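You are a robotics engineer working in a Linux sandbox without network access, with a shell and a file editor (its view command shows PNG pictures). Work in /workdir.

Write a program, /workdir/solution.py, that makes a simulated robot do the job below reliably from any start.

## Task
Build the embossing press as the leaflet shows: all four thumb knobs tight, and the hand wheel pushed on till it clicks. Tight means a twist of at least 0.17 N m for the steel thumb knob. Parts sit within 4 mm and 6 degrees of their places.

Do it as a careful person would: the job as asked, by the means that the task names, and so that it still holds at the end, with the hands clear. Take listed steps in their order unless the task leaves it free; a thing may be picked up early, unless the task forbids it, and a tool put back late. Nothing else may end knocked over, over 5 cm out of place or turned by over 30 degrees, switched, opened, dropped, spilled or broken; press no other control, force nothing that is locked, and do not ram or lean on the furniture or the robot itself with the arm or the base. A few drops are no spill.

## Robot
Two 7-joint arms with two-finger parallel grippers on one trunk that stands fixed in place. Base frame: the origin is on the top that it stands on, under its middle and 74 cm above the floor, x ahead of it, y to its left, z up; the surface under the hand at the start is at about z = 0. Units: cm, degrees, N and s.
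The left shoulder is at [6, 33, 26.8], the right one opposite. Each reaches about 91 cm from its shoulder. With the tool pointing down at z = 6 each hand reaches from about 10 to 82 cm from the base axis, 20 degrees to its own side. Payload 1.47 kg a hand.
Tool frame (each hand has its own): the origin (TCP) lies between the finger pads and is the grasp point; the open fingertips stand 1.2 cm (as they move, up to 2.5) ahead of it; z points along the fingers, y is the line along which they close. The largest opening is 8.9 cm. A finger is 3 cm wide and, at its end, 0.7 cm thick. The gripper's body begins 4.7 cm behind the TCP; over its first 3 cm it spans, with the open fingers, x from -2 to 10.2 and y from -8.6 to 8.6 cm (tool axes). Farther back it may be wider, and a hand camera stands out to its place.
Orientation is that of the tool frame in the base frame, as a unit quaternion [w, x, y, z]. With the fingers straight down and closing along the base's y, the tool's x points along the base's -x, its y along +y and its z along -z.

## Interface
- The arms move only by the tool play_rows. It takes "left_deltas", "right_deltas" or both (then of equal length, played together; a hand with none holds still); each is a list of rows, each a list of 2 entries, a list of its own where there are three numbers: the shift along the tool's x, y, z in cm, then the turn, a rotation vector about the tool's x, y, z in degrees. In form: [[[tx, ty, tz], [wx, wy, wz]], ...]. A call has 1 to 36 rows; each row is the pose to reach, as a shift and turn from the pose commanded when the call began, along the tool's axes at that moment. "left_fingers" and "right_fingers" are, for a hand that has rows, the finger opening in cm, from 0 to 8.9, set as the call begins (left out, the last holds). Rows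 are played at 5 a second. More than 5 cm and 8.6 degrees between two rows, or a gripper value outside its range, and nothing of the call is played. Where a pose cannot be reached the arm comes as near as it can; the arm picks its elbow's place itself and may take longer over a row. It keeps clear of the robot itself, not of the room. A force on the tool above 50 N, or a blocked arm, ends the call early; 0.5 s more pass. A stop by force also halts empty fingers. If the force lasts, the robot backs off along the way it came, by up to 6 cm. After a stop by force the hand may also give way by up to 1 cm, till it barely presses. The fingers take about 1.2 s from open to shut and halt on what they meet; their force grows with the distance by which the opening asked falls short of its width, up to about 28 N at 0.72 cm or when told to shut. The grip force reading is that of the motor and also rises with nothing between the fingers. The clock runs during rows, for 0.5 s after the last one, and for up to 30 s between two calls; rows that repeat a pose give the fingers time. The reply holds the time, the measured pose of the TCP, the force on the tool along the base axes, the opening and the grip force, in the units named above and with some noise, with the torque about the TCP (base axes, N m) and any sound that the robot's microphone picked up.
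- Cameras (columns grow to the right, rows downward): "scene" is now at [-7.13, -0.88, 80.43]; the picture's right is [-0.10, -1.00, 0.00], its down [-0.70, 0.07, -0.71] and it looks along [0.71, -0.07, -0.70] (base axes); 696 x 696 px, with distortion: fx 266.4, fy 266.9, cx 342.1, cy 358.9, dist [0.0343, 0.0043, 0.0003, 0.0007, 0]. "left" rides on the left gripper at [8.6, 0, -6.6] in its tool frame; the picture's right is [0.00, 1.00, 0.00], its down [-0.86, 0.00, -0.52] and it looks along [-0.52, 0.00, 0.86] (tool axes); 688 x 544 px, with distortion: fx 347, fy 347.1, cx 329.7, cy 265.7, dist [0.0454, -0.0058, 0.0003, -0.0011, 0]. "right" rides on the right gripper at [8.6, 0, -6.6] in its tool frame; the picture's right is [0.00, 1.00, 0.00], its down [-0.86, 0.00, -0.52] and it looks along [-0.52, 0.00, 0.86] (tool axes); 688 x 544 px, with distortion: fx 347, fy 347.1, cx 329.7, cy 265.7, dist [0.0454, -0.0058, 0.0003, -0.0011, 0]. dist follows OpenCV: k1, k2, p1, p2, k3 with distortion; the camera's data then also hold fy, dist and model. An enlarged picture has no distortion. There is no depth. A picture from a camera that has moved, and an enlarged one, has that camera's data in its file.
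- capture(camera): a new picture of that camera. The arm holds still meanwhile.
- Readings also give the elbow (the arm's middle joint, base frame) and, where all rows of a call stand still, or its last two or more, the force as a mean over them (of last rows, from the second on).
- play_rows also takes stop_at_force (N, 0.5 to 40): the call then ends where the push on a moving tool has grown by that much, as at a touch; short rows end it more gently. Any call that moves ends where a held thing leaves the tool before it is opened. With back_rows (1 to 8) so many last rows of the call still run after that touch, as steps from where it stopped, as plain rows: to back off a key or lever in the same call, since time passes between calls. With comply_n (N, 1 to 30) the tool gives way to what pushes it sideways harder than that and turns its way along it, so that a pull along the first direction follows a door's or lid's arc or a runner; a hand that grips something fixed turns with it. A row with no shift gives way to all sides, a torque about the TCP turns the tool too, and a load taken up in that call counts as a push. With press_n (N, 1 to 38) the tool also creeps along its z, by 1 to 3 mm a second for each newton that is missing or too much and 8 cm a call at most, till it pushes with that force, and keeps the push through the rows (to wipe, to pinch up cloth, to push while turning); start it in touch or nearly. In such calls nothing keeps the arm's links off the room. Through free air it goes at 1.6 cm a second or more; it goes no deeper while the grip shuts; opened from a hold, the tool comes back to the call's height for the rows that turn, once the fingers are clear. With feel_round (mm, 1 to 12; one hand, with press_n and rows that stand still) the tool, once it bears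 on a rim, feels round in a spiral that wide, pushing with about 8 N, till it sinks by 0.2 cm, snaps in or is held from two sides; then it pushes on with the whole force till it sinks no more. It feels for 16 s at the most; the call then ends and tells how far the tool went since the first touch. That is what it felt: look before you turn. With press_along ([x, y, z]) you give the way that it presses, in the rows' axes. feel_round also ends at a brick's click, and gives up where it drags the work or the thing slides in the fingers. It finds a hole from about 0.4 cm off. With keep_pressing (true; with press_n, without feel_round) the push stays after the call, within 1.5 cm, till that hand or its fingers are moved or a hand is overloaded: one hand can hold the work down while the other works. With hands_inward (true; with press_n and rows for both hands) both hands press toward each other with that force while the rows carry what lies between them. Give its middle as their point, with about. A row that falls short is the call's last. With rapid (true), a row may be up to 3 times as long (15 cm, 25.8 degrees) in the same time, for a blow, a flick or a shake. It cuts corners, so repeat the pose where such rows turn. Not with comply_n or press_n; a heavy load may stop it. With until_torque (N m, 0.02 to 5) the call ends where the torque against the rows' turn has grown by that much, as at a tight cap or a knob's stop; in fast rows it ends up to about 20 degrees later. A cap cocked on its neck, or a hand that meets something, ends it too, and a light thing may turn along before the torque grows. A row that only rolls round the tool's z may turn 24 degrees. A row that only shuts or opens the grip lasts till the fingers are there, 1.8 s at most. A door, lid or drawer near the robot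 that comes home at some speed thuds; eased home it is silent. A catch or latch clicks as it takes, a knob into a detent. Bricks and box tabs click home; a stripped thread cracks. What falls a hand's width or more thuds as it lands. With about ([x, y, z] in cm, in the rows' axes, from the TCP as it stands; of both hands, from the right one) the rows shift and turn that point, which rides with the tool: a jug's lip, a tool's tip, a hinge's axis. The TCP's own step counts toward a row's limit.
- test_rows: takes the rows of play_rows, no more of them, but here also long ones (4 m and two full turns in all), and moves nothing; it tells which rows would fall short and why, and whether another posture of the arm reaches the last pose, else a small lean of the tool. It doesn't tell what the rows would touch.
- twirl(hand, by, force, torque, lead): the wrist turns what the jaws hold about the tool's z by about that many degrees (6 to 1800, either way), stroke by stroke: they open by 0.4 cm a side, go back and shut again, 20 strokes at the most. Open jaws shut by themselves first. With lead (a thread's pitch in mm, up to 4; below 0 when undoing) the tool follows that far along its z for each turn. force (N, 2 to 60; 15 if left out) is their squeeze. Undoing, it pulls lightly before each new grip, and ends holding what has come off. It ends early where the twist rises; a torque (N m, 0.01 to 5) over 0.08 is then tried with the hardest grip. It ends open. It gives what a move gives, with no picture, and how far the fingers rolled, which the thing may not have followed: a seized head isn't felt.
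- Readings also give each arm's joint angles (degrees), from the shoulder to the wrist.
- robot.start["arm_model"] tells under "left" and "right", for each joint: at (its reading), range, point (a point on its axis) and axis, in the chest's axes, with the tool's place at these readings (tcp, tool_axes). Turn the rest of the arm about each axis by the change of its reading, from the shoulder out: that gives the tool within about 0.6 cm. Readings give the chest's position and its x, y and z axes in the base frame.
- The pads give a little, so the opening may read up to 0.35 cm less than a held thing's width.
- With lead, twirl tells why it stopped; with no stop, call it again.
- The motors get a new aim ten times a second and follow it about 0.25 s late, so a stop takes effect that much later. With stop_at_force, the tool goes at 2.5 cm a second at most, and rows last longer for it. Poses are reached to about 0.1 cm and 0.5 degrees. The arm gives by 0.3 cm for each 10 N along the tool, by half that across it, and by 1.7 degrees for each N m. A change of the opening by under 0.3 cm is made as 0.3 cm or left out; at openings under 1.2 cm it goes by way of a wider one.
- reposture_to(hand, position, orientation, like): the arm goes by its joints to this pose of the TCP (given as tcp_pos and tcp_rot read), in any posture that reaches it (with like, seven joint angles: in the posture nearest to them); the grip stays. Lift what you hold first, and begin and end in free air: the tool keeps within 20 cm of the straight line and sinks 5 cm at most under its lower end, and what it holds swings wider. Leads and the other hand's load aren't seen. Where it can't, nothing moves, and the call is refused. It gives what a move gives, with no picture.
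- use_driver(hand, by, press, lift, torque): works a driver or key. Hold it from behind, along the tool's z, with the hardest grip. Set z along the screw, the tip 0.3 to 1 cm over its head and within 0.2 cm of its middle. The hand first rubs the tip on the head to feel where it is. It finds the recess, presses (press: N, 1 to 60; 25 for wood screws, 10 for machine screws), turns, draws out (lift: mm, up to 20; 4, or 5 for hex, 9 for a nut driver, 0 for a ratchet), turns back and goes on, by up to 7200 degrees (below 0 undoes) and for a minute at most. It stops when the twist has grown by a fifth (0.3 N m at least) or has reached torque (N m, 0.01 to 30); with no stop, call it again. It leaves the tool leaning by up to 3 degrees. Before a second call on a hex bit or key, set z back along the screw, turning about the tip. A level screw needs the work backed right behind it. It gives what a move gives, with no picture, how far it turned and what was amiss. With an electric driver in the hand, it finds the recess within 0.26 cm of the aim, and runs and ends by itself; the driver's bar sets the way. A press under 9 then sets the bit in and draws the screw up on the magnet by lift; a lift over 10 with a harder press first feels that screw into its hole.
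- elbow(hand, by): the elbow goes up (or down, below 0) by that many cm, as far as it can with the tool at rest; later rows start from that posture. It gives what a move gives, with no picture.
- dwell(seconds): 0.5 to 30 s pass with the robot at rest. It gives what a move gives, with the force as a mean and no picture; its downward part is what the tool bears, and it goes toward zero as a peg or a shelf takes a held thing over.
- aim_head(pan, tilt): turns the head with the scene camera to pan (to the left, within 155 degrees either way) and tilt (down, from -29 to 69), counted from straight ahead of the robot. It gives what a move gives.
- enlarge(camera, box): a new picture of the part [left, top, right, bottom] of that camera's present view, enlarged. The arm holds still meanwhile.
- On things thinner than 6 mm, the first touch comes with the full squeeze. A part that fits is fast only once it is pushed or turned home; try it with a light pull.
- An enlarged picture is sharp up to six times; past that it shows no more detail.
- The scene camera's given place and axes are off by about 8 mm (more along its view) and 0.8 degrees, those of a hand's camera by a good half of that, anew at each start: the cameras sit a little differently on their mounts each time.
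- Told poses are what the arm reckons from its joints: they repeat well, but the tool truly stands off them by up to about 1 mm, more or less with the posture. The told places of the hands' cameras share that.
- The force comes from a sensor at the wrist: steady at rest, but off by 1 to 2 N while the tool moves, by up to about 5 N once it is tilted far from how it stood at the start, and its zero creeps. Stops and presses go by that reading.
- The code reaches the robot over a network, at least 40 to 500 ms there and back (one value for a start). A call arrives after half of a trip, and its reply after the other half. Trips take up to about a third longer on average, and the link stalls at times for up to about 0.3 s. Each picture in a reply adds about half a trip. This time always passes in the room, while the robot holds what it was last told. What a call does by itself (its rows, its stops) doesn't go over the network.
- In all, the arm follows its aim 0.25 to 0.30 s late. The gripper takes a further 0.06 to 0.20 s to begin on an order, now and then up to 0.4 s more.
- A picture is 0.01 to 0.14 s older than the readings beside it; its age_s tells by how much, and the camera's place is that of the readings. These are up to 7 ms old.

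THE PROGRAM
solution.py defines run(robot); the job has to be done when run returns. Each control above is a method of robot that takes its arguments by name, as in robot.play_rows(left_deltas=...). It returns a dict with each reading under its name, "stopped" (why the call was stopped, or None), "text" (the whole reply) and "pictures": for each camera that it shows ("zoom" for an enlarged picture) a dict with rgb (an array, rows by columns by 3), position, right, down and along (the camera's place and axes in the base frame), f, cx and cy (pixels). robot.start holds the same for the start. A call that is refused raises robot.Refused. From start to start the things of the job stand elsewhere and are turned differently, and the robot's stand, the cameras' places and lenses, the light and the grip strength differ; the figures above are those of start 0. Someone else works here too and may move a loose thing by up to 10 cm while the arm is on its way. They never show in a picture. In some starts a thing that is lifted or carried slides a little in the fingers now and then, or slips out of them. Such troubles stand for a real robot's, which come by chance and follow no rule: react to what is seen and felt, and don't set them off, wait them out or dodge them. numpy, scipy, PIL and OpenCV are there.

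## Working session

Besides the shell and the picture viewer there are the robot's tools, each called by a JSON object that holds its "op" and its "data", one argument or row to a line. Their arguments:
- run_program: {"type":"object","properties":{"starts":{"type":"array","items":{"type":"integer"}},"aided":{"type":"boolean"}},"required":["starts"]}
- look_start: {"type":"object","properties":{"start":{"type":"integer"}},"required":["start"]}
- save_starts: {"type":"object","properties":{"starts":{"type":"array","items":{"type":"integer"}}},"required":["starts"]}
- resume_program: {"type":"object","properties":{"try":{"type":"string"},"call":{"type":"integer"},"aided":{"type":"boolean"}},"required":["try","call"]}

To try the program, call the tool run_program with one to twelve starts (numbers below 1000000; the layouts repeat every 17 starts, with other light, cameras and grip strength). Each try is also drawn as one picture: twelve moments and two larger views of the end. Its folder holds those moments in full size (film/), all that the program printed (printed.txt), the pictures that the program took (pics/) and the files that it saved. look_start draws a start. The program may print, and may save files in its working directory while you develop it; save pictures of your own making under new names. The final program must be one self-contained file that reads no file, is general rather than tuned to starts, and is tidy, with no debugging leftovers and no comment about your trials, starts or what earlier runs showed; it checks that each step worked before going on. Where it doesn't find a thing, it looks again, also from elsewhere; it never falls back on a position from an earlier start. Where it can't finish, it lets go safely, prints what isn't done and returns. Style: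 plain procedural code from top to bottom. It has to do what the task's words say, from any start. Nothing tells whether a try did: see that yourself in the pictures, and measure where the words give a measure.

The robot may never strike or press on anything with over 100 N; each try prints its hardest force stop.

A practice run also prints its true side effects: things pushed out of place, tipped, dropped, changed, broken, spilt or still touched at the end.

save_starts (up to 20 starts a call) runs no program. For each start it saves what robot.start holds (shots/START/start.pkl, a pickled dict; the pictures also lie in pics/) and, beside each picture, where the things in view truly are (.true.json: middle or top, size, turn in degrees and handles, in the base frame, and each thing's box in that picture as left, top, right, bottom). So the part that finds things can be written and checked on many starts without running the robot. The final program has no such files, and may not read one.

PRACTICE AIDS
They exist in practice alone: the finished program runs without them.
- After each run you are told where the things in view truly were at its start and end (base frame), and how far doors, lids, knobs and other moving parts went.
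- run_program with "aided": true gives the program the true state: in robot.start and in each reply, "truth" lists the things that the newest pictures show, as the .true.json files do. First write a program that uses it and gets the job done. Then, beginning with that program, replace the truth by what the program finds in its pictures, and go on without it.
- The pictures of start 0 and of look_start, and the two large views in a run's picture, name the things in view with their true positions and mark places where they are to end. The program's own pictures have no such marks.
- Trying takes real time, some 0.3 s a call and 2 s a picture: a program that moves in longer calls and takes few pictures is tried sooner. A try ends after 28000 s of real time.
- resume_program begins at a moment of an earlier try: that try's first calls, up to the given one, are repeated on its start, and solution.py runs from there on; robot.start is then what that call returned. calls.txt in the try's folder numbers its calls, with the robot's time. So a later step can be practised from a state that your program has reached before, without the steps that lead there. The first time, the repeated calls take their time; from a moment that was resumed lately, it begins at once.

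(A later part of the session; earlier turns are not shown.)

{"op": "run_program", "data": {
  "starts": [94,82,100,101,102,103,104,105,106,107,108,109],
  "aided": false
}}

```text
start 94: the program ran to its end; ended at 1412 s after 527 calls; force stops 0; side effects: none; picture: runs/021_start94/film.png
truly, at the start (base frame, cm): lower bearing block middle [55.0, -6.5, 2.8], turned 90.0 degrees; tall bearing block middle [55.0, -12.5, 3.2], turned 90.0 degrees; pressure block middle [55.0, -18.5, 2.1], turned 90.0 degrees; feed table middle [57.0, 4.5, 3.7], turned 90.0 degrees; lower bearing block middle [55.0, 30.5, 2.8], turned 90.0 degrees; tall bearing block middle [55.0, 36.5, 3.2], turned 90.0 degrees; pressure block middle [55.0, 42.5, 2.1], turned 90.0 degrees; feed table middle [57.0, 19.5, 3.7], turned 90.0 degrees; steel roller middle [44.1, -15.2, 3.9], turned 180.0 degrees; rubber roller middle [37.1, -14.4, 3.9], turned 180.0 degrees; press bridge middle [36.0, 35.5, 3.2], turned 90.0 degrees; gear guard middle [55.0, -24.5, 5.5], turned 90.0 degrees; steel thumb knob middle [45.5, 28.5, 2.4], turned 90.0 degrees; steel thumb knob middle [45.5, 34.1, 2.4], turned 90.0 degrees; steel thumb knob middle [45.5, 39.7, 2.4], turned 90.0 degrees; steel thumb knob middle [45.5, 45.3, 2.4], turned 90.0 degrees
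truly, at the end (base frame, cm): lower bearing block middle [41.6, 5.3, 4.0], turned 90.0 degrees; tall bearing block middle [41.5, 5.4, 7.0], turned 90.0 degrees; pressure block middle [41.5, 5.4, 9.3], turned 90.0 degrees; feed table middle [46.1, 13.2, 4.9], turned 90.0 degrees; lower bearing block middle [41.5, 21.0, 4.0], turned 90.0 degrees; tall bearing block middle [41.5, 21.1, 7.0], turned 90.0 degrees; pressure block middle [41.5, 21.0, 9.3], turned 90.0 degrees; feed table middle [37.0, 13.2, 4.9], turned 90.0 degrees; steel roller middle [41.6, 12.5, 4.7], turned -180.0 degrees; press bridge middle [41.6, 13.2, 11.6], turned 90.0 degrees; gear guard middle [41.6, 2.8, 6.7], turned 90.0 degrees; steel thumb knob middle [38.9, 5.4, 11.5], turned 131.0 degrees; steel thumb knob middle [44.1, 5.4, 11.5], turned 142.0 degrees; steel thumb knob middle [38.9, 21.0, 11.5], turned -161.0 degrees; steel thumb knob middle [44.1, 21.0, 11.5], turned -163.0 degrees; hand wheel middle [41.6, 23.7, 8.1], turned 0.0 degrees
hand wheel: the part has slid too far in the fingers
The press is built.
calls 527 real 2779 cpu 59

start 82: the program ran to its end; ended at 1330 s after 489 calls; force stops 0; side effects: none; picture: runs/021_start82/film.png
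truly, at the start (base frame, cm): lower bearing block middle [55.0, -26.5, 2.8], turned 90.0 degrees; tall bearing block middle [55.0, -32.5, 3.2], turned 90.0 degrees; pressure block middle [55.0, -38.5, 2.1], turned 90.0 degrees; feed table middle [57.0, -15.5, 3.7], turned 90.0 degrees; lower bearing block middle [55.0, 10.5, 2.8], turned 90.0 degrees; tall bearing block middle [55.0, 16.5, 3.2], turned 90.0 degrees; pressure block middle [55.0, 22.5, 2.1], turned 90.0 degrees; feed table middle [57.0, -0.5, 3.7], turned 90.0 degrees; steel roller middle [44.1, -35.2, 3.9], turned 180.0 degrees; rubber roller middle [37.1, -34.4, 3.9], turned 180.0 degrees; press bridge middle [36.0, 15.5, 3.2], turned 90.0 degrees; gear guard middle [55.0, -44.5, 5.5], turned 90.0 degrees; steel thumb knob middle [45.5, 8.5, 2.4], turned 90.0 degrees; steel thumb knob middle [45.5, 14.1, 2.4], turned 90.0 degrees; steel thumb knob middle [45.5, 19.7, 2.4], turned 90.0 degrees; steel thumb knob middle [45.5, 25.3, 2.4], turned 90.0 degrees
truly, at the end (base frame, cm): lower bearing block middle [41.6, -14.6, 4.0], turned 90.0 degrees; tall bearing block middle [41.6, -14.6, 7.0], turned 90.0 degrees; pressure block middle [41.5, -14.5, 9.3], turned 90.0 degrees; feed table middle [46.1, -6.9, 4.9], turned 90.0 degrees; lower bearing block middle [41.6, 1.0, 4.0], turned 90.0 degrees; tall bearing block middle [41.5, 1.0, 7.0], turned 90.0 degrees; pressure block middle [41.5, 0.9, 9.3], turned 90.0 degrees; feed table middle [36.9, -6.9, 4.9], turned 90.0 degrees; steel roller middle [41.6, -7.4, 4.7], turned -180.0 degrees; press bridge middle [41.5, -6.9, 11.6], turned 90.0 degrees; gear guard middle [41.5, -17.2, 6.7], turned 90.0 degrees; steel thumb knob middle [38.9,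 -14.6, 11.5], turned 123.0 degrees; steel thumb knob middle [44.1, -14.6, 11.5], turned 116.0 degrees; steel thumb knob middle [38.9, 1.0, 11.5], turned -177.0 degrees; steel thumb knob middle [44.1, 1.0, 11.5], turned 176.0 degrees; hand wheel middle [41.5, 3.8, 8.1], turned 0.0 degrees
The press is built.
calls 489 real 2530 cpu 55

start 100: the program ran to its end; ended at 1324 s after 503 calls; force stops 0; side effects: none; picture: runs/021_start100/film.png
truly, at the start (base frame, cm): lower bearing block middle [55.0, -26.5, 2.8], turned 90.0 degrees; tall bearing block middle [55.0, -32.5, 3.2], turned 90.0 degrees; pressure block middle [55.0, -38.5, 2.1], turned 90.0 degrees; feed table middle [57.0, -15.5, 3.7], turned 90.0 degrees; lower bearing block middle [55.0, 10.5, 2.8], turned 90.0 degrees; tall bearing block middle [55.0, 16.5, 3.2], turned 90.0 degrees; pressure block middle [55.0, 22.5, 2.1], turned 90.0 degrees; feed table middle [57.0, -0.5, 3.7], turned 90.0 degrees; steel roller middle [44.1, -35.2, 3.9], turned 180.0 degrees; rubber roller middle [37.1, -34.4, 3.9], turned 180.0 degrees; press bridge middle [36.0, 15.5, 3.2], turned 90.0 degrees; gear guard middle [55.0, -44.5, 5.5], turned 90.0 degrees; steel thumb knob middle [45.5, 8.5, 2.4], turned 90.0 degrees; steel thumb knob middle [45.5, 14.1, 2.4], turned 90.0 degrees; steel thumb knob middle [45.5, 19.7, 2.4], turned 90.0 degrees; steel thumb knob middle [45.5, 25.3, 2.4], turned 90.0 degrees
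truly, at the end (base frame, cm): lower bearing block middle [41.5, -14.7, 4.0], turned 90.0 degrees; tall bearing block middle [41.5, -14.6, 7.0], turned 90.0 degrees; pressure block middle [41.5, -14.6, 9.3], turned 91.0 degrees; feed table middle [46.0, -6.8, 4.9], turned 90.0 degrees; lower bearing block middle [41.5, 1.0, 4.0], turned 91.0 degrees; tall bearing block middle [41.5, 1.0, 7.0], turned 90.0 degrees; pressure block middle [41.4, 1.0, 9.3], turned 90.0 degrees; feed table middle [36.9, -6.8, 4.9], turned 90.0 degrees; steel roller middle [41.5, -7.4, 4.7], turned -180.0 degrees; press bridge middle [41.5, -6.9, 11.6], turned 90.0 degrees; gear guard middle [41.6, -17.2, 6.7], turned 90.0 degrees; steel thumb knob middle [38.9, -14.6, 11.5], turned 116.0 degrees; steel thumb knob middle [44.1, -14.6, 11.5], turned 125.0 degrees; steel thumb knob middle [38.8, 1.0, 11.5], turned 177.0 degrees; steel thumb knob middle [44.0, 1.0, 11.5], turned -177.0 degrees; hand wheel middle [41.5, 3.7, 8.1], turned 0.0 degrees
The press is built.
calls 503 real 2701 cpu 59

start 101: the program ran to its end; ended at 1479 s after 571 calls; force stops 0; side effects: none; picture: runs/021_start101/film.png
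truly, at the start (base frame, cm): lower bearing block middle [55.0, -16.5, 2.8], turned 90.0 degrees; tall bearing block middle [55.0, -22.5, 3.2], turned 90.0 degrees; pressure block middle [55.0, -28.5, 2.1], turned 90.0 degrees; feed table middle [57.0, -5.5, 3.7], turned 90.0 degrees; lower bearing block middle [55.0, 20.5, 2.8], turned 90.0 degrees; tall bearing block middle [55.0, 26.5, 3.2], turned 90.0 degrees; pressure block middle [55.0, 32.5, 2.1], turned 90.0 degrees; feed table middle [57.0, 9.5, 3.7], turned 90.0 degrees; steel roller middle [44.1, -25.2, 3.9], turned 180.0 degrees; rubber roller middle [37.1, -24.4, 3.9], turned 180.0 degrees; press bridge middle [36.0, 25.5, 3.2], turned 90.0 degrees; gear guard middle [55.0, -34.5, 5.5], turned 90.0 degrees; steel thumb knob middle [45.5, 18.5, 2.4], turned 90.0 degrees; steel thumb knob middle [45.5, 24.1, 2.4], turned 90.0 degrees; steel thumb knob middle [45.5, 29.7, 2.4], turned 90.0 degrees; steel thumb knob middle [45.5, 35.3, 2.4], turned 90.0 degrees
truly, at the end (base frame, cm): lower bearing block middle [41.5, -4.7, 4.0], turned 90.0 degrees; tall bearing block middle [41.5, -4.7, 7.0], turned 90.0 degrees; pressure block middle [41.4, -4.6, 9.3], turned 89.0 degrees; feed table middle [46.1, 3.1, 4.9], turned 90.0 degrees; lower bearing block middle [41.6, 10.9, 4.0], turned 90.0 degrees; tall bearing block middle [41.6, 11.0, 7.0], turned 90.0 degrees; pressure block middle [41.4, 10.9, 9.3], turned 90.0 degrees; feed table middle [36.9, 3.2, 4.9], turned 90.0 degrees; steel roller middle [41.6, 2.5, 4.7], turned 180.0 degrees; press bridge middle [41.5, 3.1, 11.6], turned 90.0 degrees; gear guard middle [41.5, -7.2, 6.7], turned 90.0 degrees; steel thumb knob middle [38.9, -4.6, 11.5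], turned 109.0 degrees; steel thumb knob middle [44.1, -4.6, 11.5], turned 154.0 degrees; steel thumb knob middle [38.9, 11.0, 11.5], turned -171.0 degrees; steel thumb knob middle [44.1, 11.0, 11.5], turned 147.0 degrees; hand wheel middle [41.6, 13.7, 8.1], turned 0.0 degrees
thumb knob: the part slipped out of the fingers
thumb knob: the part slipped out of the fingers
hand wheel: the part has slid too far in the fingers
The press is built.
calls 571 real 2558 cpu 67

start 102: the program ran to its end; ended at 1435 s after 474 calls; force stops 0; side effects: none; picture: runs/021_start102/film.png
truly, at the start (base frame, cm): lower bearing block middle [55.0, -16.5, 2.8], turned 90.0 degrees; tall bearing block middle [55.0, -22.5, 3.2], turned 90.0 degrees; pressure block middle [55.0, -28.5, 2.1], turned 90.0 degrees; feed table middle [57.0, -5.5, 3.7], turned 90.0 degrees; lower bearing block middle [55.0, 20.5, 2.8], turned 90.0 degrees; tall bearing block middle [55.0, 26.5, 3.2], turned 90.0 degrees; pressure block middle [55.0, 32.5, 2.1], turned 90.0 degrees; feed table middle [57.0, 9.5, 3.7], turned 90.0 degrees; steel roller middle [44.1, -25.2, 3.9], turned 180.0 degrees; rubber roller middle [37.1, -24.4, 3.9], turned 180.0 degrees; press bridge middle [36.0, 25.5, 3.2], turned 90.0 degrees; gear guard middle [55.0, -34.5, 5.5], turned 90.0 degrees; steel thumb knob middle [45.5, 18.5, 2.4], turned 90.0 degrees; steel thumb knob middle [45.5, 24.1, 2.4], turned 90.0 degrees; steel thumb knob middle [45.5, 29.7, 2.4], turned 90.0 degrees; steel thumb knob middle [45.5, 35.3, 2.4], turned 90.0 degrees
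truly, at the end (base frame, cm): lower bearing block middle [41.5, -4.7, 4.0], turned 89.0 degrees; tall bearing block middle [41.5, -4.6, 7.0], turned 90.0 degrees; pressure block middle [41.4, -4.6, 9.3], turned 90.0 degrees; feed table middle [46.1, 3.2, 4.9], turned 90.0 degrees; lower bearing block middle [41.6, 11.0, 4.0], turned 90.0 degrees; tall bearing block middle [41.5, 11.0, 7.0], turned 89.0 degrees; pressure block middle [41.5, 11.0, 9.3], turned 91.0 degrees; feed table middle [36.9, 3.2, 4.9], turned 90.0 degrees; steel roller middle [41.6, 2.7, 4.7], turned 180.0 degrees; press bridge middle [41.6, 3.1, 11.6], turned 90.0 degrees; gear guard middle [41.5, -7.2, 6.7], turned 90.0 degrees; steel thumb knob middle [38.9, -4.6, 11.5], turned 127.0 degrees; steel thumb knob middle [44.1, -4.6, 11.5], turned 129.0 degrees; steel thumb knob middle [38.9, 11.0, 11.5], turned -179.0 degrees; steel thumb knob middle [44.1, 11.0, 11.5], turned 180.0 degrees; hand wheel middle [41.6, 13.7, 8.1], turned 0.0 degrees
The press is built.
calls 474 real 2575 cpu 51

start 103: the program ran to its end; ended at 1846 s after 719 calls; force stops 0; side effects: none; picture: runs/021_start103/film.png
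truly, at the start (base frame, cm): lower bearing block middle [55.0, -26.5, 2.8], turned 90.0 degrees; tall bearing block middle [55.0, -32.5, 3.2], turned 90.0 degrees; pressure block middle [55.0, -38.5, 2.1], turned 90.0 degrees; feed table middle [57.0, -15.5, 3.7], turned 90.0 degrees; lower bearing block middle [55.0, 10.5, 2.8], turned 90.0 degrees; tall bearing block middle [55.0, 16.5, 3.2], turned 90.0 degrees; pressure block middle [55.0, 22.5, 2.1], turned 90.0 degrees; feed table middle [57.0, -0.5, 3.7], turned 90.0 degrees; steel roller middle [44.1, -35.2, 3.9], turned 180.0 degrees; rubber roller middle [37.1, -34.4, 3.9], turned 180.0 degrees; press bridge middle [36.0, 15.5, 3.2], turned 90.0 degrees; gear guard middle [55.0, -44.5, 5.5], turned 90.0 degrees; steel thumb knob middle [45.5, 8.5, 2.4], turned 90.0 degrees; steel thumb knob middle [45.5, 14.1, 2.4], turned 90.0 degrees; steel thumb knob middle [45.5, 19.7, 2.4], turned 90.0 degrees; steel thumb knob middle [45.5, 25.3, 2.4], turned 90.0 degrees
truly, at the end (base frame, cm): lower bearing block middle [41.5, -14.5, 4.0], turned 90.0 degrees; tall bearing block middle [41.6, -14.5, 7.0], turned 90.0 degrees; pressure block middle [41.6, -14.5, 9.3], turned 91.0 degrees; feed table middle [46.1, -6.8, 4.9], turned 90.0 degrees; lower bearing block middle [41.5, 1.1, 4.0], turned 89.0 degrees; tall bearing block middle [41.5, 1.1, 7.0], turned 90.0 degrees; pressure block middle [41.3, 1.0, 9.3], turned 91.0 degrees; feed table middle [36.9, -6.8, 4.9], turned 91.0 degrees; steel roller middle [41.5, -7.4, 4.7], turned -180.0 degrees; rubber roller middle [41.5, -6.7, 8.1], turned 0.0 degrees; press bridge middle [41.5, -6.8, 11.6], turned 90.0 degrees; gear guard middle [41.6, -17.1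, 6.7], turned 90.0 degrees; steel thumb knob middle [38.9, -14.6, 11.5], turned 133.0 degrees; steel thumb knob middle [44.1, -14.5, 11.5], turned 127.0 degrees; steel thumb knob middle [38.8, 1.0, 11.5], turned -174.0 degrees; steel thumb knob middle [44.0, 1.1, 11.5], turned 171.0 degrees
hand wheel: the part is stuck
hand wheel: the part is stuck
hand wheel: the part is stuck
hand wheel: the part is stuck
hand wheel: the part is stuck
hand wheel: the part is stuck
hand wheel: the part is stuck
hand wheel: the part is stuck
hand wheel: the part is stuck
hand wheel: the part is stuck
hand wheel: the part is stuck
hand wheel: the part is stuck
hand wheel: the part is stuck
hand wheel: the part is stuck
hand wheel: the part is stuck
hand wheel: the part is stuck
hand wheel: the part is stuck
hand wheel: the part is stuck
hand wheel: the part is stuck
hand wheel: the part is stuck
hand wheel: the part is stuck
hand wheel: the part is stuck
hand wheel: the part is stuck
hand wheel: the part is stuck
hand wheel: the part is stuck
hand wheel: the part is stuck
hand wheel: the part is stuck
Stopped: the hand wheel does not go on. Not mounted: hand wheel
calls 719 real 3071 cpu 139

start 104: the program ran to its end; ended at 1674 s after 606 calls; force stops 0; side effects: none; picture: runs/021_start104/film.png
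truly, at the start (base frame, cm): lower bearing block middle [55.0, -16.5, 2.8], turned 90.0 degrees; tall bearing block middle [55.0, -22.5, 3.2], turned 90.0 degrees; pressure block middle [55.0, -28.5, 2.1], turned 90.0 degrees; feed table middle [57.0, -5.5, 3.7], turned 90.0 degrees; lower bearing block middle [55.0, 20.5, 2.8], turned 90.0 degrees; tall bearing block middle [55.0, 26.5, 3.2], turned 90.0 degrees; pressure block middle [55.0, 32.5, 2.1], turned 90.0 degrees; feed table middle [57.0, 9.5, 3.7], turned 90.0 degrees; steel roller middle [44.1, -25.2, 3.9], turned 180.0 degrees; rubber roller middle [37.1, -24.4, 3.9], turned 180.0 degrees; press bridge middle [36.0, 25.5, 3.2], turned 90.0 degrees; gear guard middle [55.0, -34.5, 5.5], turned 90.0 degrees; steel thumb knob middle [45.5, 18.5, 2.4], turned 90.0 degrees; steel thumb knob middle [45.5, 24.1, 2.4], turned 90.0 degrees; steel thumb knob middle [45.5, 29.7, 2.4], turned 90.0 degrees; steel thumb knob middle [45.5, 35.3, 2.4], turned 90.0 degrees
truly, at the end (base frame, cm): lower bearing block middle [41.6, -4.5, 4.0], turned 90.0 degrees; tall bearing block middle [41.5, -4.6, 7.0], turned 90.0 degrees; pressure block middle [41.5, -4.6, 9.3], turned 90.0 degrees; feed table middle [46.0, 3.2, 4.9], turned 90.0 degrees; lower bearing block middle [41.5, 10.9, 4.0], turned 90.0 degrees; tall bearing block middle [41.6, 11.0, 7.0], turned 90.0 degrees; pressure block middle [41.5, 10.9, 9.3], turned 90.0 degrees; feed table middle [36.9, 3.1, 4.9], turned 90.0 degrees; steel roller middle [41.5, 2.5, 4.7], turned -180.0 degrees; press bridge middle [41.6, 3.1, 11.6], turned 90.0 degrees; gear guard middle [41.6, -7.2, 6.7], turned 90.0 degrees; steel thumb knob middle [38.9, -4.6,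 11.5], turned 137.0 degrees; steel thumb knob middle [44.1, -4.6, 11.5], turned 132.0 degrees; steel thumb knob middle [38.9, 11.0, 11.5], turned -180.0 degrees; steel thumb knob middle [44.1, 11.0, 11.5], turned 153.0 degrees; hand wheel middle [41.6, 13.7, 8.1], turned 180.0 degrees
tall block: the part slipped out of the fingers
hand wheel: the part slipped out of the fingers
hand wheel: the part slipped out of the fingers
hand wheel: the part is stuck
The press is built.
calls 606 real 2743 cpu 93

start 105: the program ran to its end; ended at 1383 s after 553 calls; force stops 0; side effects: none; picture: runs/021_start105/film.png
truly, at the start (base frame, cm): lower bearing block middle [55.0, -16.5, 2.8], turned 90.0 degrees; tall bearing block middle [55.0, -22.5, 3.2], turned 90.0 degrees; pressure block middle [55.0, -28.5, 2.1], turned 90.0 degrees; feed table middle [57.0, -5.5, 3.7], turned 90.0 degrees; lower bearing block middle [55.0, 20.5, 2.8], turned 90.0 degrees; tall bearing block middle [55.0, 26.5, 3.2], turned 90.0 degrees; pressure block middle [55.0, 32.5, 2.1], turned 90.0 degrees; feed table middle [57.0, 9.5, 3.7], turned 90.0 degrees; steel roller middle [44.1, -25.2, 3.9], turned 180.0 degrees; rubber roller middle [37.1, -24.4, 3.9], turned 180.0 degrees; press bridge middle [36.0, 25.5, 3.2], turned 90.0 degrees; gear guard middle [55.0, -34.5, 5.5], turned 90.0 degrees; steel thumb knob middle [45.5, 18.5, 2.4], turned 90.0 degrees; steel thumb knob middle [45.5, 24.1, 2.4], turned 90.0 degrees; steel thumb knob middle [45.5, 29.7, 2.4], turned 90.0 degrees; steel thumb knob middle [45.5, 35.3, 2.4], turned 90.0 degrees
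truly, at the end (base frame, cm): lower bearing block middle [41.6, -4.7, 4.0], turned 90.0 degrees; tall bearing block middle [41.5, -4.6, 7.0], turned 90.0 degrees; pressure block middle [41.5, -4.6, 9.3], turned 90.0 degrees; feed table middle [46.1, 3.1, 4.9], turned 89.0 degrees; lower bearing block middle [41.6, 11.0, 4.0], turned 89.0 degrees; tall bearing block middle [41.5, 11.1, 7.0], turned 90.0 degrees; pressure block middle [41.6, 11.0, 9.3], turned 90.0 degrees; feed table middle [36.9, 3.1, 4.9], turned 90.0 degrees; steel roller middle [41.6, 2.5, 4.7], turned -180.0 degrees; press bridge middle [41.6, 3.1, 11.6], turned 90.0 degrees; gear guard middle [41.6, -7.2, 6.7], turned 90.0 degrees; steel thumb knob middle [38.9, -4.6, 11.5], turned 128.0 degrees; steel thumb knob middle [44.1, -4.6, 11.5], turned 127.0 degrees; steel thumb knob middle [38.9, 11.0, 11.5], turned -172.0 degrees; steel thumb knob middle [44.1, 11.0, 11.5], turned -171.0 degrees; hand wheel middle [41.6, 13.8, 8.1], turned 0.0 degrees
pressure block: the part slipped out of the fingers
thumb knob: the part slipped out of the fingers
The press is built.
calls 553 real 2666 cpu 63

start 106: the program ran to its end; ended at 1321 s after 514 calls; force stops 0; side effects: none; picture: runs/021_start106/film.png
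truly, at the start (base frame, cm): lower bearing block middle [55.0, -26.5, 2.8], turned 90.0 degrees; tall bearing block middle [55.0, -32.5, 3.2], turned 90.0 degrees; pressure block middle [55.0, -38.5, 2.1], turned 90.0 degrees; feed table middle [57.0, -15.5, 3.7], turned 90.0 degrees; lower bearing block middle [55.0, 10.5, 2.8], turned 90.0 degrees; tall bearing block middle [55.0, 16.5, 3.2], turned 90.0 degrees; pressure block middle [55.0, 22.5, 2.1], turned 90.0 degrees; feed table middle [57.0, -0.5, 3.7], turned 90.0 degrees; steel roller middle [44.1, -35.2, 3.9], turned 180.0 degrees; rubber roller middle [37.1, -34.4, 3.9], turned 180.0 degrees; press bridge middle [36.0, 15.5, 3.2], turned 90.0 degrees; gear guard middle [55.0, -44.5, 5.5], turned 90.0 degrees; steel thumb knob middle [45.5, 8.5, 2.4], turned 90.0 degrees; steel thumb knob middle [45.5, 14.1, 2.4], turned 90.0 degrees; steel thumb knob middle [45.5, 19.7, 2.4], turned 90.0 degrees; steel thumb knob middle [45.5, 25.3, 2.4], turned 90.0 degrees
truly, at the end (base frame, cm): lower bearing block middle [41.5, -14.6, 4.0], turned 89.0 degrees; tall bearing block middle [41.5, -14.6, 7.0], turned 90.0 degrees; pressure block middle [41.5, -14.6, 9.3], turned 90.0 degrees; feed table middle [46.1, -6.8, 4.9], turned 90.0 degrees; lower bearing block middle [41.5, 1.0, 4.0], turned 90.0 degrees; tall bearing block middle [41.6, 1.0, 7.0], turned 90.0 degrees; pressure block middle [41.5, 0.9, 9.3], turned 90.0 degrees; feed table middle [36.9, -6.9, 4.9], turned 90.0 degrees; steel roller middle [41.5, -7.4, 4.7], turned -180.0 degrees; press bridge middle [41.6, -6.8, 11.6], turned 90.0 degrees; gear guard middle [41.5, -17.2, 6.7], turned 90.0 degrees; steel thumb knob middle [38.9,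 -14.6, 11.5], turned 124.0 degrees; steel thumb knob middle [44.1, -14.6, 11.5], turned 173.0 degrees; steel thumb knob middle [38.9, 1.0, 11.5], turned 145.0 degrees; steel thumb knob middle [44.1, 1.0, 11.5], turned 138.0 degrees; hand wheel middle [41.6, 3.7, 8.1], turned 0.0 degrees
bridge: the part slipped out of the fingers
The press is built.
calls 514 real 2657 cpu 61

start 107: the program ran to its end; ended at 2190 s after 837 calls; force stops 0; side effects: none; picture: runs/021_start107/film.png
truly, at the start (base frame, cm): lower bearing block middle [55.0, -26.5, 2.8], turned 90.0 degrees; tall bearing block middle [55.0, -32.5, 3.2], turned 90.0 degrees; pressure block middle [55.0, -38.5, 2.1], turned 90.0 degrees; feed table middle [57.0, -15.5, 3.7], turned 90.0 degrees; lower bearing block middle [55.0, 10.5, 2.8], turned 90.0 degrees; tall bearing block middle [55.0, 16.5, 3.2], turned 90.0 degrees; pressure block middle [55.0, 22.5, 2.1], turned 90.0 degrees; feed table middle [57.0, -0.5, 3.7], turned 90.0 degrees; steel roller middle [44.1, -35.2, 3.9], turned 180.0 degrees; rubber roller middle [37.1, -34.4, 3.9], turned 180.0 degrees; press bridge middle [36.0, 15.5, 3.2], turned 90.0 degrees; gear guard middle [55.0, -44.5, 5.5], turned 90.0 degrees; steel thumb knob middle [45.5, 8.5, 2.4], turned 90.0 degrees; steel thumb knob middle [45.5, 14.1, 2.4], turned 90.0 degrees; steel thumb knob middle [45.5, 19.7, 2.4], turned 90.0 degrees; steel thumb knob middle [45.5, 25.3, 2.4], turned 90.0 degrees
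truly, at the end (base frame, cm): lower bearing block middle [41.5, -14.7, 4.0], turned 90.0 degrees; tall bearing block middle [41.5, -14.6, 7.0], turned 90.0 degrees; pressure block middle [41.4, -14.6, 9.3], turned 90.0 degrees; feed table middle [36.9, -6.9, 4.9], turned 91.0 degrees; lower bearing block middle [41.5, 1.1, 4.0], turned 90.0 degrees; tall bearing block middle [41.5, 1.1, 7.0], turned 90.0 degrees; pressure block middle [41.4, 1.0, 9.3], turned 90.0 degrees; feed table middle [46.0, -6.8, 4.9], turned -89.0 degrees; steel roller middle [41.5, -7.3, 4.7], turned -180.0 degrees; rubber roller middle [41.5, -6.8, 8.1], turned -180.0 degrees; press bridge middle [41.5, -6.9, 11.6], turned 90.0 degrees; gear guard middle [41.5, -17.2, 6.7], turned 90.0 degrees; steel thumb knob middle [38.9, -14.6, 11.5], turned 121.0 degrees; steel thumb knob middle [44.1, -14.6, 11.5], turned 167.0 degrees; steel thumb knob middle [38.8, 1.0, 11.5], turned 176.0 degrees; steel thumb knob middle [44.0, 1.0, 11.5], turned -169.0 degrees
feed table: the part slipped out of the fingers
thumb knob: the part slipped out of the fingers
hand wheel: the part is stuck
hand wheel: the part is stuck
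hand wheel: the part is stuck
hand wheel: the part is stuck
hand wheel: the part is stuck
hand wheel: the part is stuck
hand wheel: the part is stuck
hand wheel: the part is stuck
hand wheel: the part is stuck
hand wheel: the part is stuck
hand wheel: the part is stuck
hand wheel: the part is stuck
hand wheel: the part is stuck
hand wheel: the part is stuck
hand wheel: the part is stuck
hand wheel: the part is stuck
hand wheel: the part is stuck
hand wheel: the part is stuck
hand wheel: the part is stuck
hand wheel: the part is stuck
hand wheel: the part is stuck
hand wheel: the part is stuck
hand wheel: the part is stuck
hand wheel: the part is stuck
hand wheel: the part is stuck
hand wheel: the part is stuck
hand wheel: the part is stuck
Stopped: the hand wheel does not go on. Not mounted: hand wheel
calls 837 real 3369 cpu 196

start 108: the program ran to its end; ended at 1546 s after 565 calls; force stops 0; side effects: none; picture: runs/021_start108/film.png
truly, at the start (base frame, cm): lower bearing block middle [55.0, -16.5, 2.8], turned 90.0 degrees; tall bearing block middle [55.0, -22.5, 3.2], turned 90.0 degrees; pressure block middle [55.0, -28.5, 2.1], turned 90.0 degrees; feed table middle [57.0, -5.5, 3.7], turned 90.0 degrees; lower bearing block middle [55.0, 20.5, 2.8], turned 90.0 degrees; tall bearing block middle [55.0, 26.5, 3.2], turned 90.0 degrees; pressure block middle [55.0, 32.5, 2.1], turned 90.0 degrees; feed table middle [57.0, 9.5, 3.7], turned 90.0 degrees; steel roller middle [44.1, -25.2, 3.9], turned 180.0 degrees; rubber roller middle [37.1, -24.4, 3.9], turned 180.0 degrees; press bridge middle [36.0, 25.5, 3.2], turned 90.0 degrees; gear guard middle [55.0, -34.5, 5.5], turned 90.0 degrees; steel thumb knob middle [45.5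, 18.5, 2.4], turned 90.0 degrees; steel thumb knob middle [45.5, 24.1, 2.4], turned 90.0 degrees; steel thumb knob middle [45.5, 29.7, 2.4], turned 90.0 degrees; steel thumb knob middle [45.5, 35.3, 2.4], turned 90.0 degrees
truly, at the end (base frame, cm): lower bearing block middle [41.5, -4.6, 4.0], turned 90.0 degrees; tall bearing block middle [41.5, -4.6, 7.0], turned 90.0 degrees; pressure block middle [41.5, -4.6, 9.3], turned 91.0 degrees; feed table middle [46.1, 3.1, 4.9], turned 90.0 degrees; lower bearing block middle [41.5, 10.9, 4.0], turned 90.0 degrees; tall bearing block middle [41.5, 11.0, 7.0], turned 90.0 degrees; pressure block middle [41.5, 10.9, 9.3], turned 90.0 degrees; feed table middle [36.9, 3.2, 4.9], turned 90.0 degrees; steel roller middle [41.5, 2.6, 4.7], turned 180.0 degrees; press bridge middle [41.6, 3.2, 11.6], turned 90.0 degrees; gear guard middle [41.4, -7.2, 6.7], turned 90.0 degrees; steel thumb knob middle [38.9, -4.6, 11.5], turned 126.0 degrees; steel thumb knob middle [44.1, -4.6, 11.5], turned 165.0 degrees; steel thumb knob middle [38.9, 11.0, 11.5], turned -171.0 degrees; steel thumb knob middle [44.1, 11.0, 11.5], turned -162.0 degrees; hand wheel middle [41.6, 13.7, 8.1], turned 0.0 degrees
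lower block: the part slipped out of the fingers
pressure block: the part slipped out of the fingers
The press is built.
calls 565 real 2681 cpu 69

start 109: the program ran to its end; ended at 1466 s after 489 calls; force stops 0; side effects: none; picture: runs/021_start109/film.png
truly, at the start (base frame, cm): lower bearing block middle [55.0, -16.5, 2.8], turned 90.0 degrees; tall bearing block middle [55.0, -22.5, 3.2], turned 90.0 degrees; pressure block middle [55.0, -28.5, 2.1], turned 90.0 degrees; feed table middle [57.0, -5.5, 3.7], turned 90.0 degrees; lower bearing block middle [55.0, 20.5, 2.8], turned 90.0 degrees; tall bearing block middle [55.0, 26.5, 3.2], turned 90.0 degrees; pressure block middle [55.0, 32.5, 2.1], turned 90.0 degrees; feed table middle [57.0, 9.5, 3.7], turned 90.0 degrees; steel roller middle [44.1, -25.2, 3.9], turned 180.0 degrees; rubber roller middle [37.1, -24.4, 3.9], turned 180.0 degrees; press bridge middle [36.0, 25.5, 3.2], turned 90.0 degrees; gear guard middle [55.0, -34.5, 5.5], turned 90.0 degrees; steel thumb knob middle [45.5, 18.5, 2.4], turned 90.0 degrees; steel thumb knob middle [45.5, 24.1, 2.4], turned 90.0 degrees; steel thumb knob middle [45.5, 29.7, 2.4], turned 90.0 degrees; steel thumb knob middle [45.5, 35.3, 2.4], turned 90.0 degrees
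truly, at the end (base frame, cm): lower bearing block middle [41.5, -4.7, 4.0], turned 90.0 degrees; tall bearing block middle [41.6, -4.5, 7.0], turned 90.0 degrees; pressure block middle [41.5, -4.6, 9.3], turned 90.0 degrees; feed table middle [46.1, 3.1, 4.9], turned 90.0 degrees; lower bearing block middle [41.6, 11.1, 4.0], turned 90.0 degrees; tall bearing block middle [41.6, 11.1, 7.0], turned 90.0 degrees; pressure block middle [41.6, 11.0, 9.3], turned 90.0 degrees; feed table middle [37.0, 3.2, 4.9], turned 90.0 degrees; steel roller middle [41.6, 2.7, 4.7], turned 180.0 degrees; press bridge middle [41.5, 3.1, 11.6], turned 90.0 degrees; gear guard middle [41.5, -7.2, 6.7], turned 90.0 degrees; steel thumb knob middle [38.9, -4.6, 11.5], turned 127.0 degrees; steel thumb knob middle [44.1, -4.6, 11.5], turned 173.0 degrees; steel thumb knob middle [38.9, 11.0, 11.5], turned 180.0 degrees; steel thumb knob middle [44.1, 11.0, 11.5], turned -173.0 degrees; hand wheel middle [41.6, 13.8, 8.1], turned 0.0 degrees
The press is built.
calls 489 real 2840 cpu 54
```

```bash
cd /workdir; for r in 103 107; do echo == $r; n=$(grep -n "> attempt hand wheel" runs/021_start$r/log.txt | head -1 | cut -d: -f1); sed -n "$n,$((n+34))p" runs/021_start$r/log.txt | sed -E 's/ M\[[^]]*\]//; s/ el\[[^]]*\]//; s/ like=\[[^]]*\]//; s/ orientation=\[[^]]*\]//' | cut -c1-260; done
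```

```text
== 103
> attempt hand wheel (0, 9.1, 5.37) STATE 458
  > plan 
  < plan hand wheel mount=True left w5.56 wide 7.6 tilt 0 held [0.   0.   3.47] r[-173.87   46.59   -0.  ] cpu 52
  > take hand wheel
    #459 t1335 r  deltas=3 -> [ 41.66 -17.59  22.02] rel[  0.1   0.1 -90.2] F[ 0.6  0.2 -1.1] w5.75 g0.0 j[ 28 -15  -4 134  -1  61 114] e[0.04 0.02 0.01]
    #460 t1338 r reposture_to position=[51.0, -40.37, 32.0] -> [ 51.01 -40.37  31.97] rel[-0.  -9.9 -0.1] F[ 0.3  0.1 -1.2] w5.75 g0.0 j[ 13 -13 -21 118  -4  65  -6] 
    #461 t1340 l reposture_to position=[54.98, 27.89, 22.0] -> [55.   27.91 22.01] rel[ -0.1   0.1 -15.1] F[-0.4  0.4 -1. ] w3.23 g0.1 j[  9   5  -3 112   0  63  -9] 
    #462 t1342 l  fingers=7.56 deltas=5 -> [54.96 27.84 11.42] rel[ -0.1   0.2 -15.1] F[-0.2  0.3 -0.7] w7.52 g0.1 j[  8  13  -3 121   1  46 -10] e[-0.02 -0.05 -0.05]
    #463 l capture
    fit [463] hand wheel share 0.90 [54.88 27.76  1.5 ] r[ 0.03  0.02 14.76] moved [-0.1  -0.14  0.  ] [0.01 0.01 0.02] 
    > all_in_place 
    < all_in_place True []
    #464 t1343 l  deltas=2 -> [54.94 27.76  9.47] rel[ -0.1   0.2 -15.1] F[-0.4  0.5 -0.7] w7.52 g0.1 j[  8  15  -2 122   1  44 -10] e[0.05 0.01 0.  ]
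    #465 t1346 l  force=5 deltas=11 -> [54.9  27.73  4.96] rel[ -0.1   0.2 -15.1] F[-0.5  0.4 -0.5] w7.52 g0.1 j[ 11  20  -5 123   3  37 -11] e[ 0.01 -0.03 -0.01]
    #466 l capture
    fit [466] hand wheel share 0.83 [54.83 27.76  1.51] r[ 0.04  0.06 14.82] moved [-0.06  0.01  0.01] [0.01 0.04 0.06] 
    #467 t1349 l  deltas=5 fingers=4.66 -> [54.92 27.73  5.  ] rel[ -0.1  -0.1 -15.4] F[-0.7  0.2  0. ] w5.48 g20.8 j[ 11  20  -5 123   3  37 -11] e[ 0.03 -0.02  0.03]
  < take True lost False seat None
  #468 t1351 l  force=12 deltas=5 -> [54.88 27.77  8.01] rel[ -0.1  -0.1 -15.4] F[-0.5  0.4 -1.2] w5.48 g20.5 j[ 11  16  -5 123   2  41 -11] e[-0.01  0.02  0.04]
  #469 t1353 l  deltas=5 -> [54.88 16.8   7.95] rel[  0.1  -0.1 -15.4] F[-0.3  0.6 -1.2] w5.48 g20.9 j[ 20  20  -1 117   0  43   3] e[-0.01 -0.05 -0.03]
  #470 t1355 l  deltas=6 -> [54.82 16.81 22.08] rel[  0.1  -0.1 -15.4] F[-0.5  0.6 -1.1] w5.48 g21.1 j[ 19   9  -1 108   0  64   3] e[-0.07 -0.03  0.06]
  #471 t1359 l reposture_to position=[41.43, 10.2, 20.07] -> [41.5  10.22 20.09] rel[-81.  -46.7 -46.8] F[-0.9 -0.3 -1.2] w5.48 g20.8 j[  10   11  -14  144   88   94 -125] 
  #472 t1361 l  deltas=5 -> [41.4  10.14  8.05] rel[-81.  -46.7 -47.1] F[-0.9 -0.1 -0.9] w5.48 g21.0 j[   8   35  -11  136   90   96 -141] e[-0.03 -0.06 -0.02]
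  #473 l capture
  > see_in_hand 
    fit [473] hand wheel share 0.80 [41.34  6.67  7.98] r[-87.82 -23.43 -23.88] moved [-0.04  0.   -0.07] [ 0.   -0.01 -0.  ] 
    fit [473] hand wheel share 0.84 [41.32  6.69  7.94] r[-87.24 -23.04 -24.47] moved [-0.06  0.02 -0.11] [ 0.7  -0.18 -0.46] 
  < see_in_hand True held [-0.08  0.01  3.47] r[-173.87   46.57   -0.01]
  fit [473] base share 0.21 [41.38 -6.85  2.7 ] r[ 0.   -0.   -0.16] moved [-0.    0.01 -0.  ] [-0.  0.  0.] 
  #474 t1363 l  deltas=2 -> [41.45  7.49  8.16] rel[-80.9 -46.7 -46.9] F[-0.8  0.1 -1.1] w5.48 g20.9 j[  12   35  -10  136   94   95 -140] e[-0.01 -0.02  0.03]
  #475 l capture
  > see_in_hand 
    fit [475] hand wheel share 0.70 [41.37  4.02  8.07] r[-87.69 -23.45 -23.7 ] moved [-0.03  0.   -0.02] [0.   0.02 0.  ] 
    fit [475] hand wheel share 0.82 [41.37  4.09  8.05] r[-86.99 -22.68 -24.46] moved [-0.02  0.07 -0.04] [ 0.92 -0.02 -0.76] 
  < see_in_hand True held [-0.12  0.01  3.4 ] r[-173.76   46.51   -1.86]
== 107
> attempt hand wheel (0, 9.1, 5.37) STATE 576
  > plan 
  < plan hand wheel mount=True left w5.56 wide 7.6 tilt 0 held [0.   0.   3.47] r[-173.87   46.59   -0.  ] cpu 109
  > take hand wheel
    #577 t1655 r  deltas=3 -> [ 41.52 -17.66  22.  ] rel[ -0.3   0.1 -90. ] F[ 0.3 -0.7 -0.2] w5.77 g0.1 j[ 31 -15  -7 134  -2  61 115] e[-0.01 -0.03 -0.01]
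    #578 t1658 r reposture_to position=[51.0, -39.2, 32.0] -> [ 51.04 -39.17  31.99] rel[  0.2 -10.1   0. ] F[ 0.1 -0.5 -0.3] w5.77 g0.1 j[ 12 -14 -19 118  -3  65  -5] 
    #579 t1660 l reposture_to position=[54.93, 27.95, 22.0] -> [54.98 27.91 22.01] rel[ -0.1   0.1 -14.7] F[-0.6  0.3  0.3] w8.86 g0.0 j[ 11   5  -6 112   1  63  -9] 
    #580 t1662 l  fingers=7.56 deltas=5 -> [54.92 27.95 11.46] rel[ -0.1   0.1 -14.7] F[-0.5  0.6  0.1] w7.56 g0.1 j[ 11  13  -5 121   2  46 -10] e[-0.01  0.   -0.01]
    #581 l capture
    fit [581] hand wheel share 0.93 [54.9  27.85  1.5 ] r[ 0.02  0.02 15.02] moved [-0.03 -0.1   0.  ] [ 0.01  0.01 -0.21] 
    > all_in_place 
    < all_in_place True []
    #582 t1664 l  deltas=2 -> [54.9  27.88  9.52] rel[ -0.1   0.  -15.2] F[-0.7  0.5  0. ] w7.56 g0.1 j[ 11  15  -5 122   2  43 -11] e[0.   0.04 0.05]
    #583 t1667 l  force=5 deltas=11 -> [54.93 27.9   4.99] rel[ -0.1   0.  -15.2] F[-0.6  0.2  0.3] w7.56 g0.2 j[ 10  20  -4 123   3  37 -11] e[0.03 0.05 0.02]
    #584 l capture
    fit [584] hand wheel share 0.83 [54.83 27.85  1.5 ] r[ 0.03  0.04 15.15] moved [-0.07  0.01  0.  ] [0.   0.02 0.13] 
    #585 t1670 l  deltas=5 fingers=4.66 -> [54.94 27.89  5.04] rel[ -0.1   0.  -15.2] F[-0.5  0.3  0.4] w5.49 g25.0 j[ 10  20  -4 123   3  37 -11] e[0.04 0.03 0.07]
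  < take True lost False seat None
  #586 t1672 l  force=12 deltas=5 -> [54.9  27.91  7.98] rel[ -0.1  -0.1 -15.2] F[-0.6  0.5 -0.8] w5.49 g24.7 j[ 10  16  -5 123   2  41 -11] e[-0.    0.05  0.01]
  #587 t1674 l  deltas=5 -> [54.92 16.87  7.89] rel[  0.    0.  -14.9] F[-0.6  0.6 -0.3] w5.49 g24.3 j[ 19  20  -1 117   0  43   3] e[ 0.02  0.02 -0.08]
  #588 t1676 l  deltas=6 -> [54.95 16.85 22.13] rel[  0.    0.  -14.9] F[-0.7  0.5 -0.5] w5.49 g25.1 j[ 19   9   0 107   0  64   3] e[ 0.04 -0.    0.06]
  #589 t1680 l reposture_to position=[41.4, 10.27, 20.07] -> [41.44 10.25 20.05] rel[-80.9 -47.  -46.8] F[-1.4  0.9 -0.1] w5.49 g24.4 j[  11   11  -14  144   88   94 -125] 
  #590 t1682 l  deltas=5 -> [41.39 10.24  8.06] rel[-81.  -46.6 -46.2] F[-1.1  1.1 -0.4] w5.49 g23.9 j[   8   35  -12  136   90   97 -140] e[-0.01 -0.03 -0.01]
  #591 l capture
  > see_in_hand 
    fit [591] hand wheel share 0.86 [41.36  6.77  8.06] r[-87.79 -23.43 -23.03] moved [-0.05  0.   -0.  ] [ 0.01 -0.02 -0.  ] 
    fit [591] hand wheel share 0.86 [41.32  6.76  8.01] r[-87.02 -23.06 -23.5 ] moved [-0.08 -0.01 -0.05] [ 0.86 -0.13 -0.32] 
  < see_in_hand True held [-0.03  0.04  3.47] r[-173.87   46.56   -0.01]
  fit [591] base share 0.74 [41.38 -6.8   2.7 ] r[0.  0.  0.1] moved [-0.05  0.   -0.  ] [-0.  0.  0.] 
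  #592 t1684 l  deltas=2 -> [41.34  7.6   8.08] rel[-81.  -46.6 -46.2] F[-1.   0.8 -0.4] w5.49 g24.7 j[  10   34   -9  137   94   95 -140] e[-0.06  0.03  0.01]
  #593 l capture
  > see_in_hand 
    fit [593] hand wheel share 0.78 [41.32  4.13  8.04] r[-87.78 -23.44 -23.05] moved [ 0.01  0.   -0.04] [ 0.01 -0.02 -0.  ] 
    fit [593] hand wheel share 0.81 [41.29  4.15  8.01] r[-87.19 -22.66 -23.6 ] moved [-0.02  0.02 -0.07] [ 0.81  0.09 -0.66] 
  < see_in_hand True held [-0.05  0.01  3.47] r[-173.88   46.52   -0.02]
```

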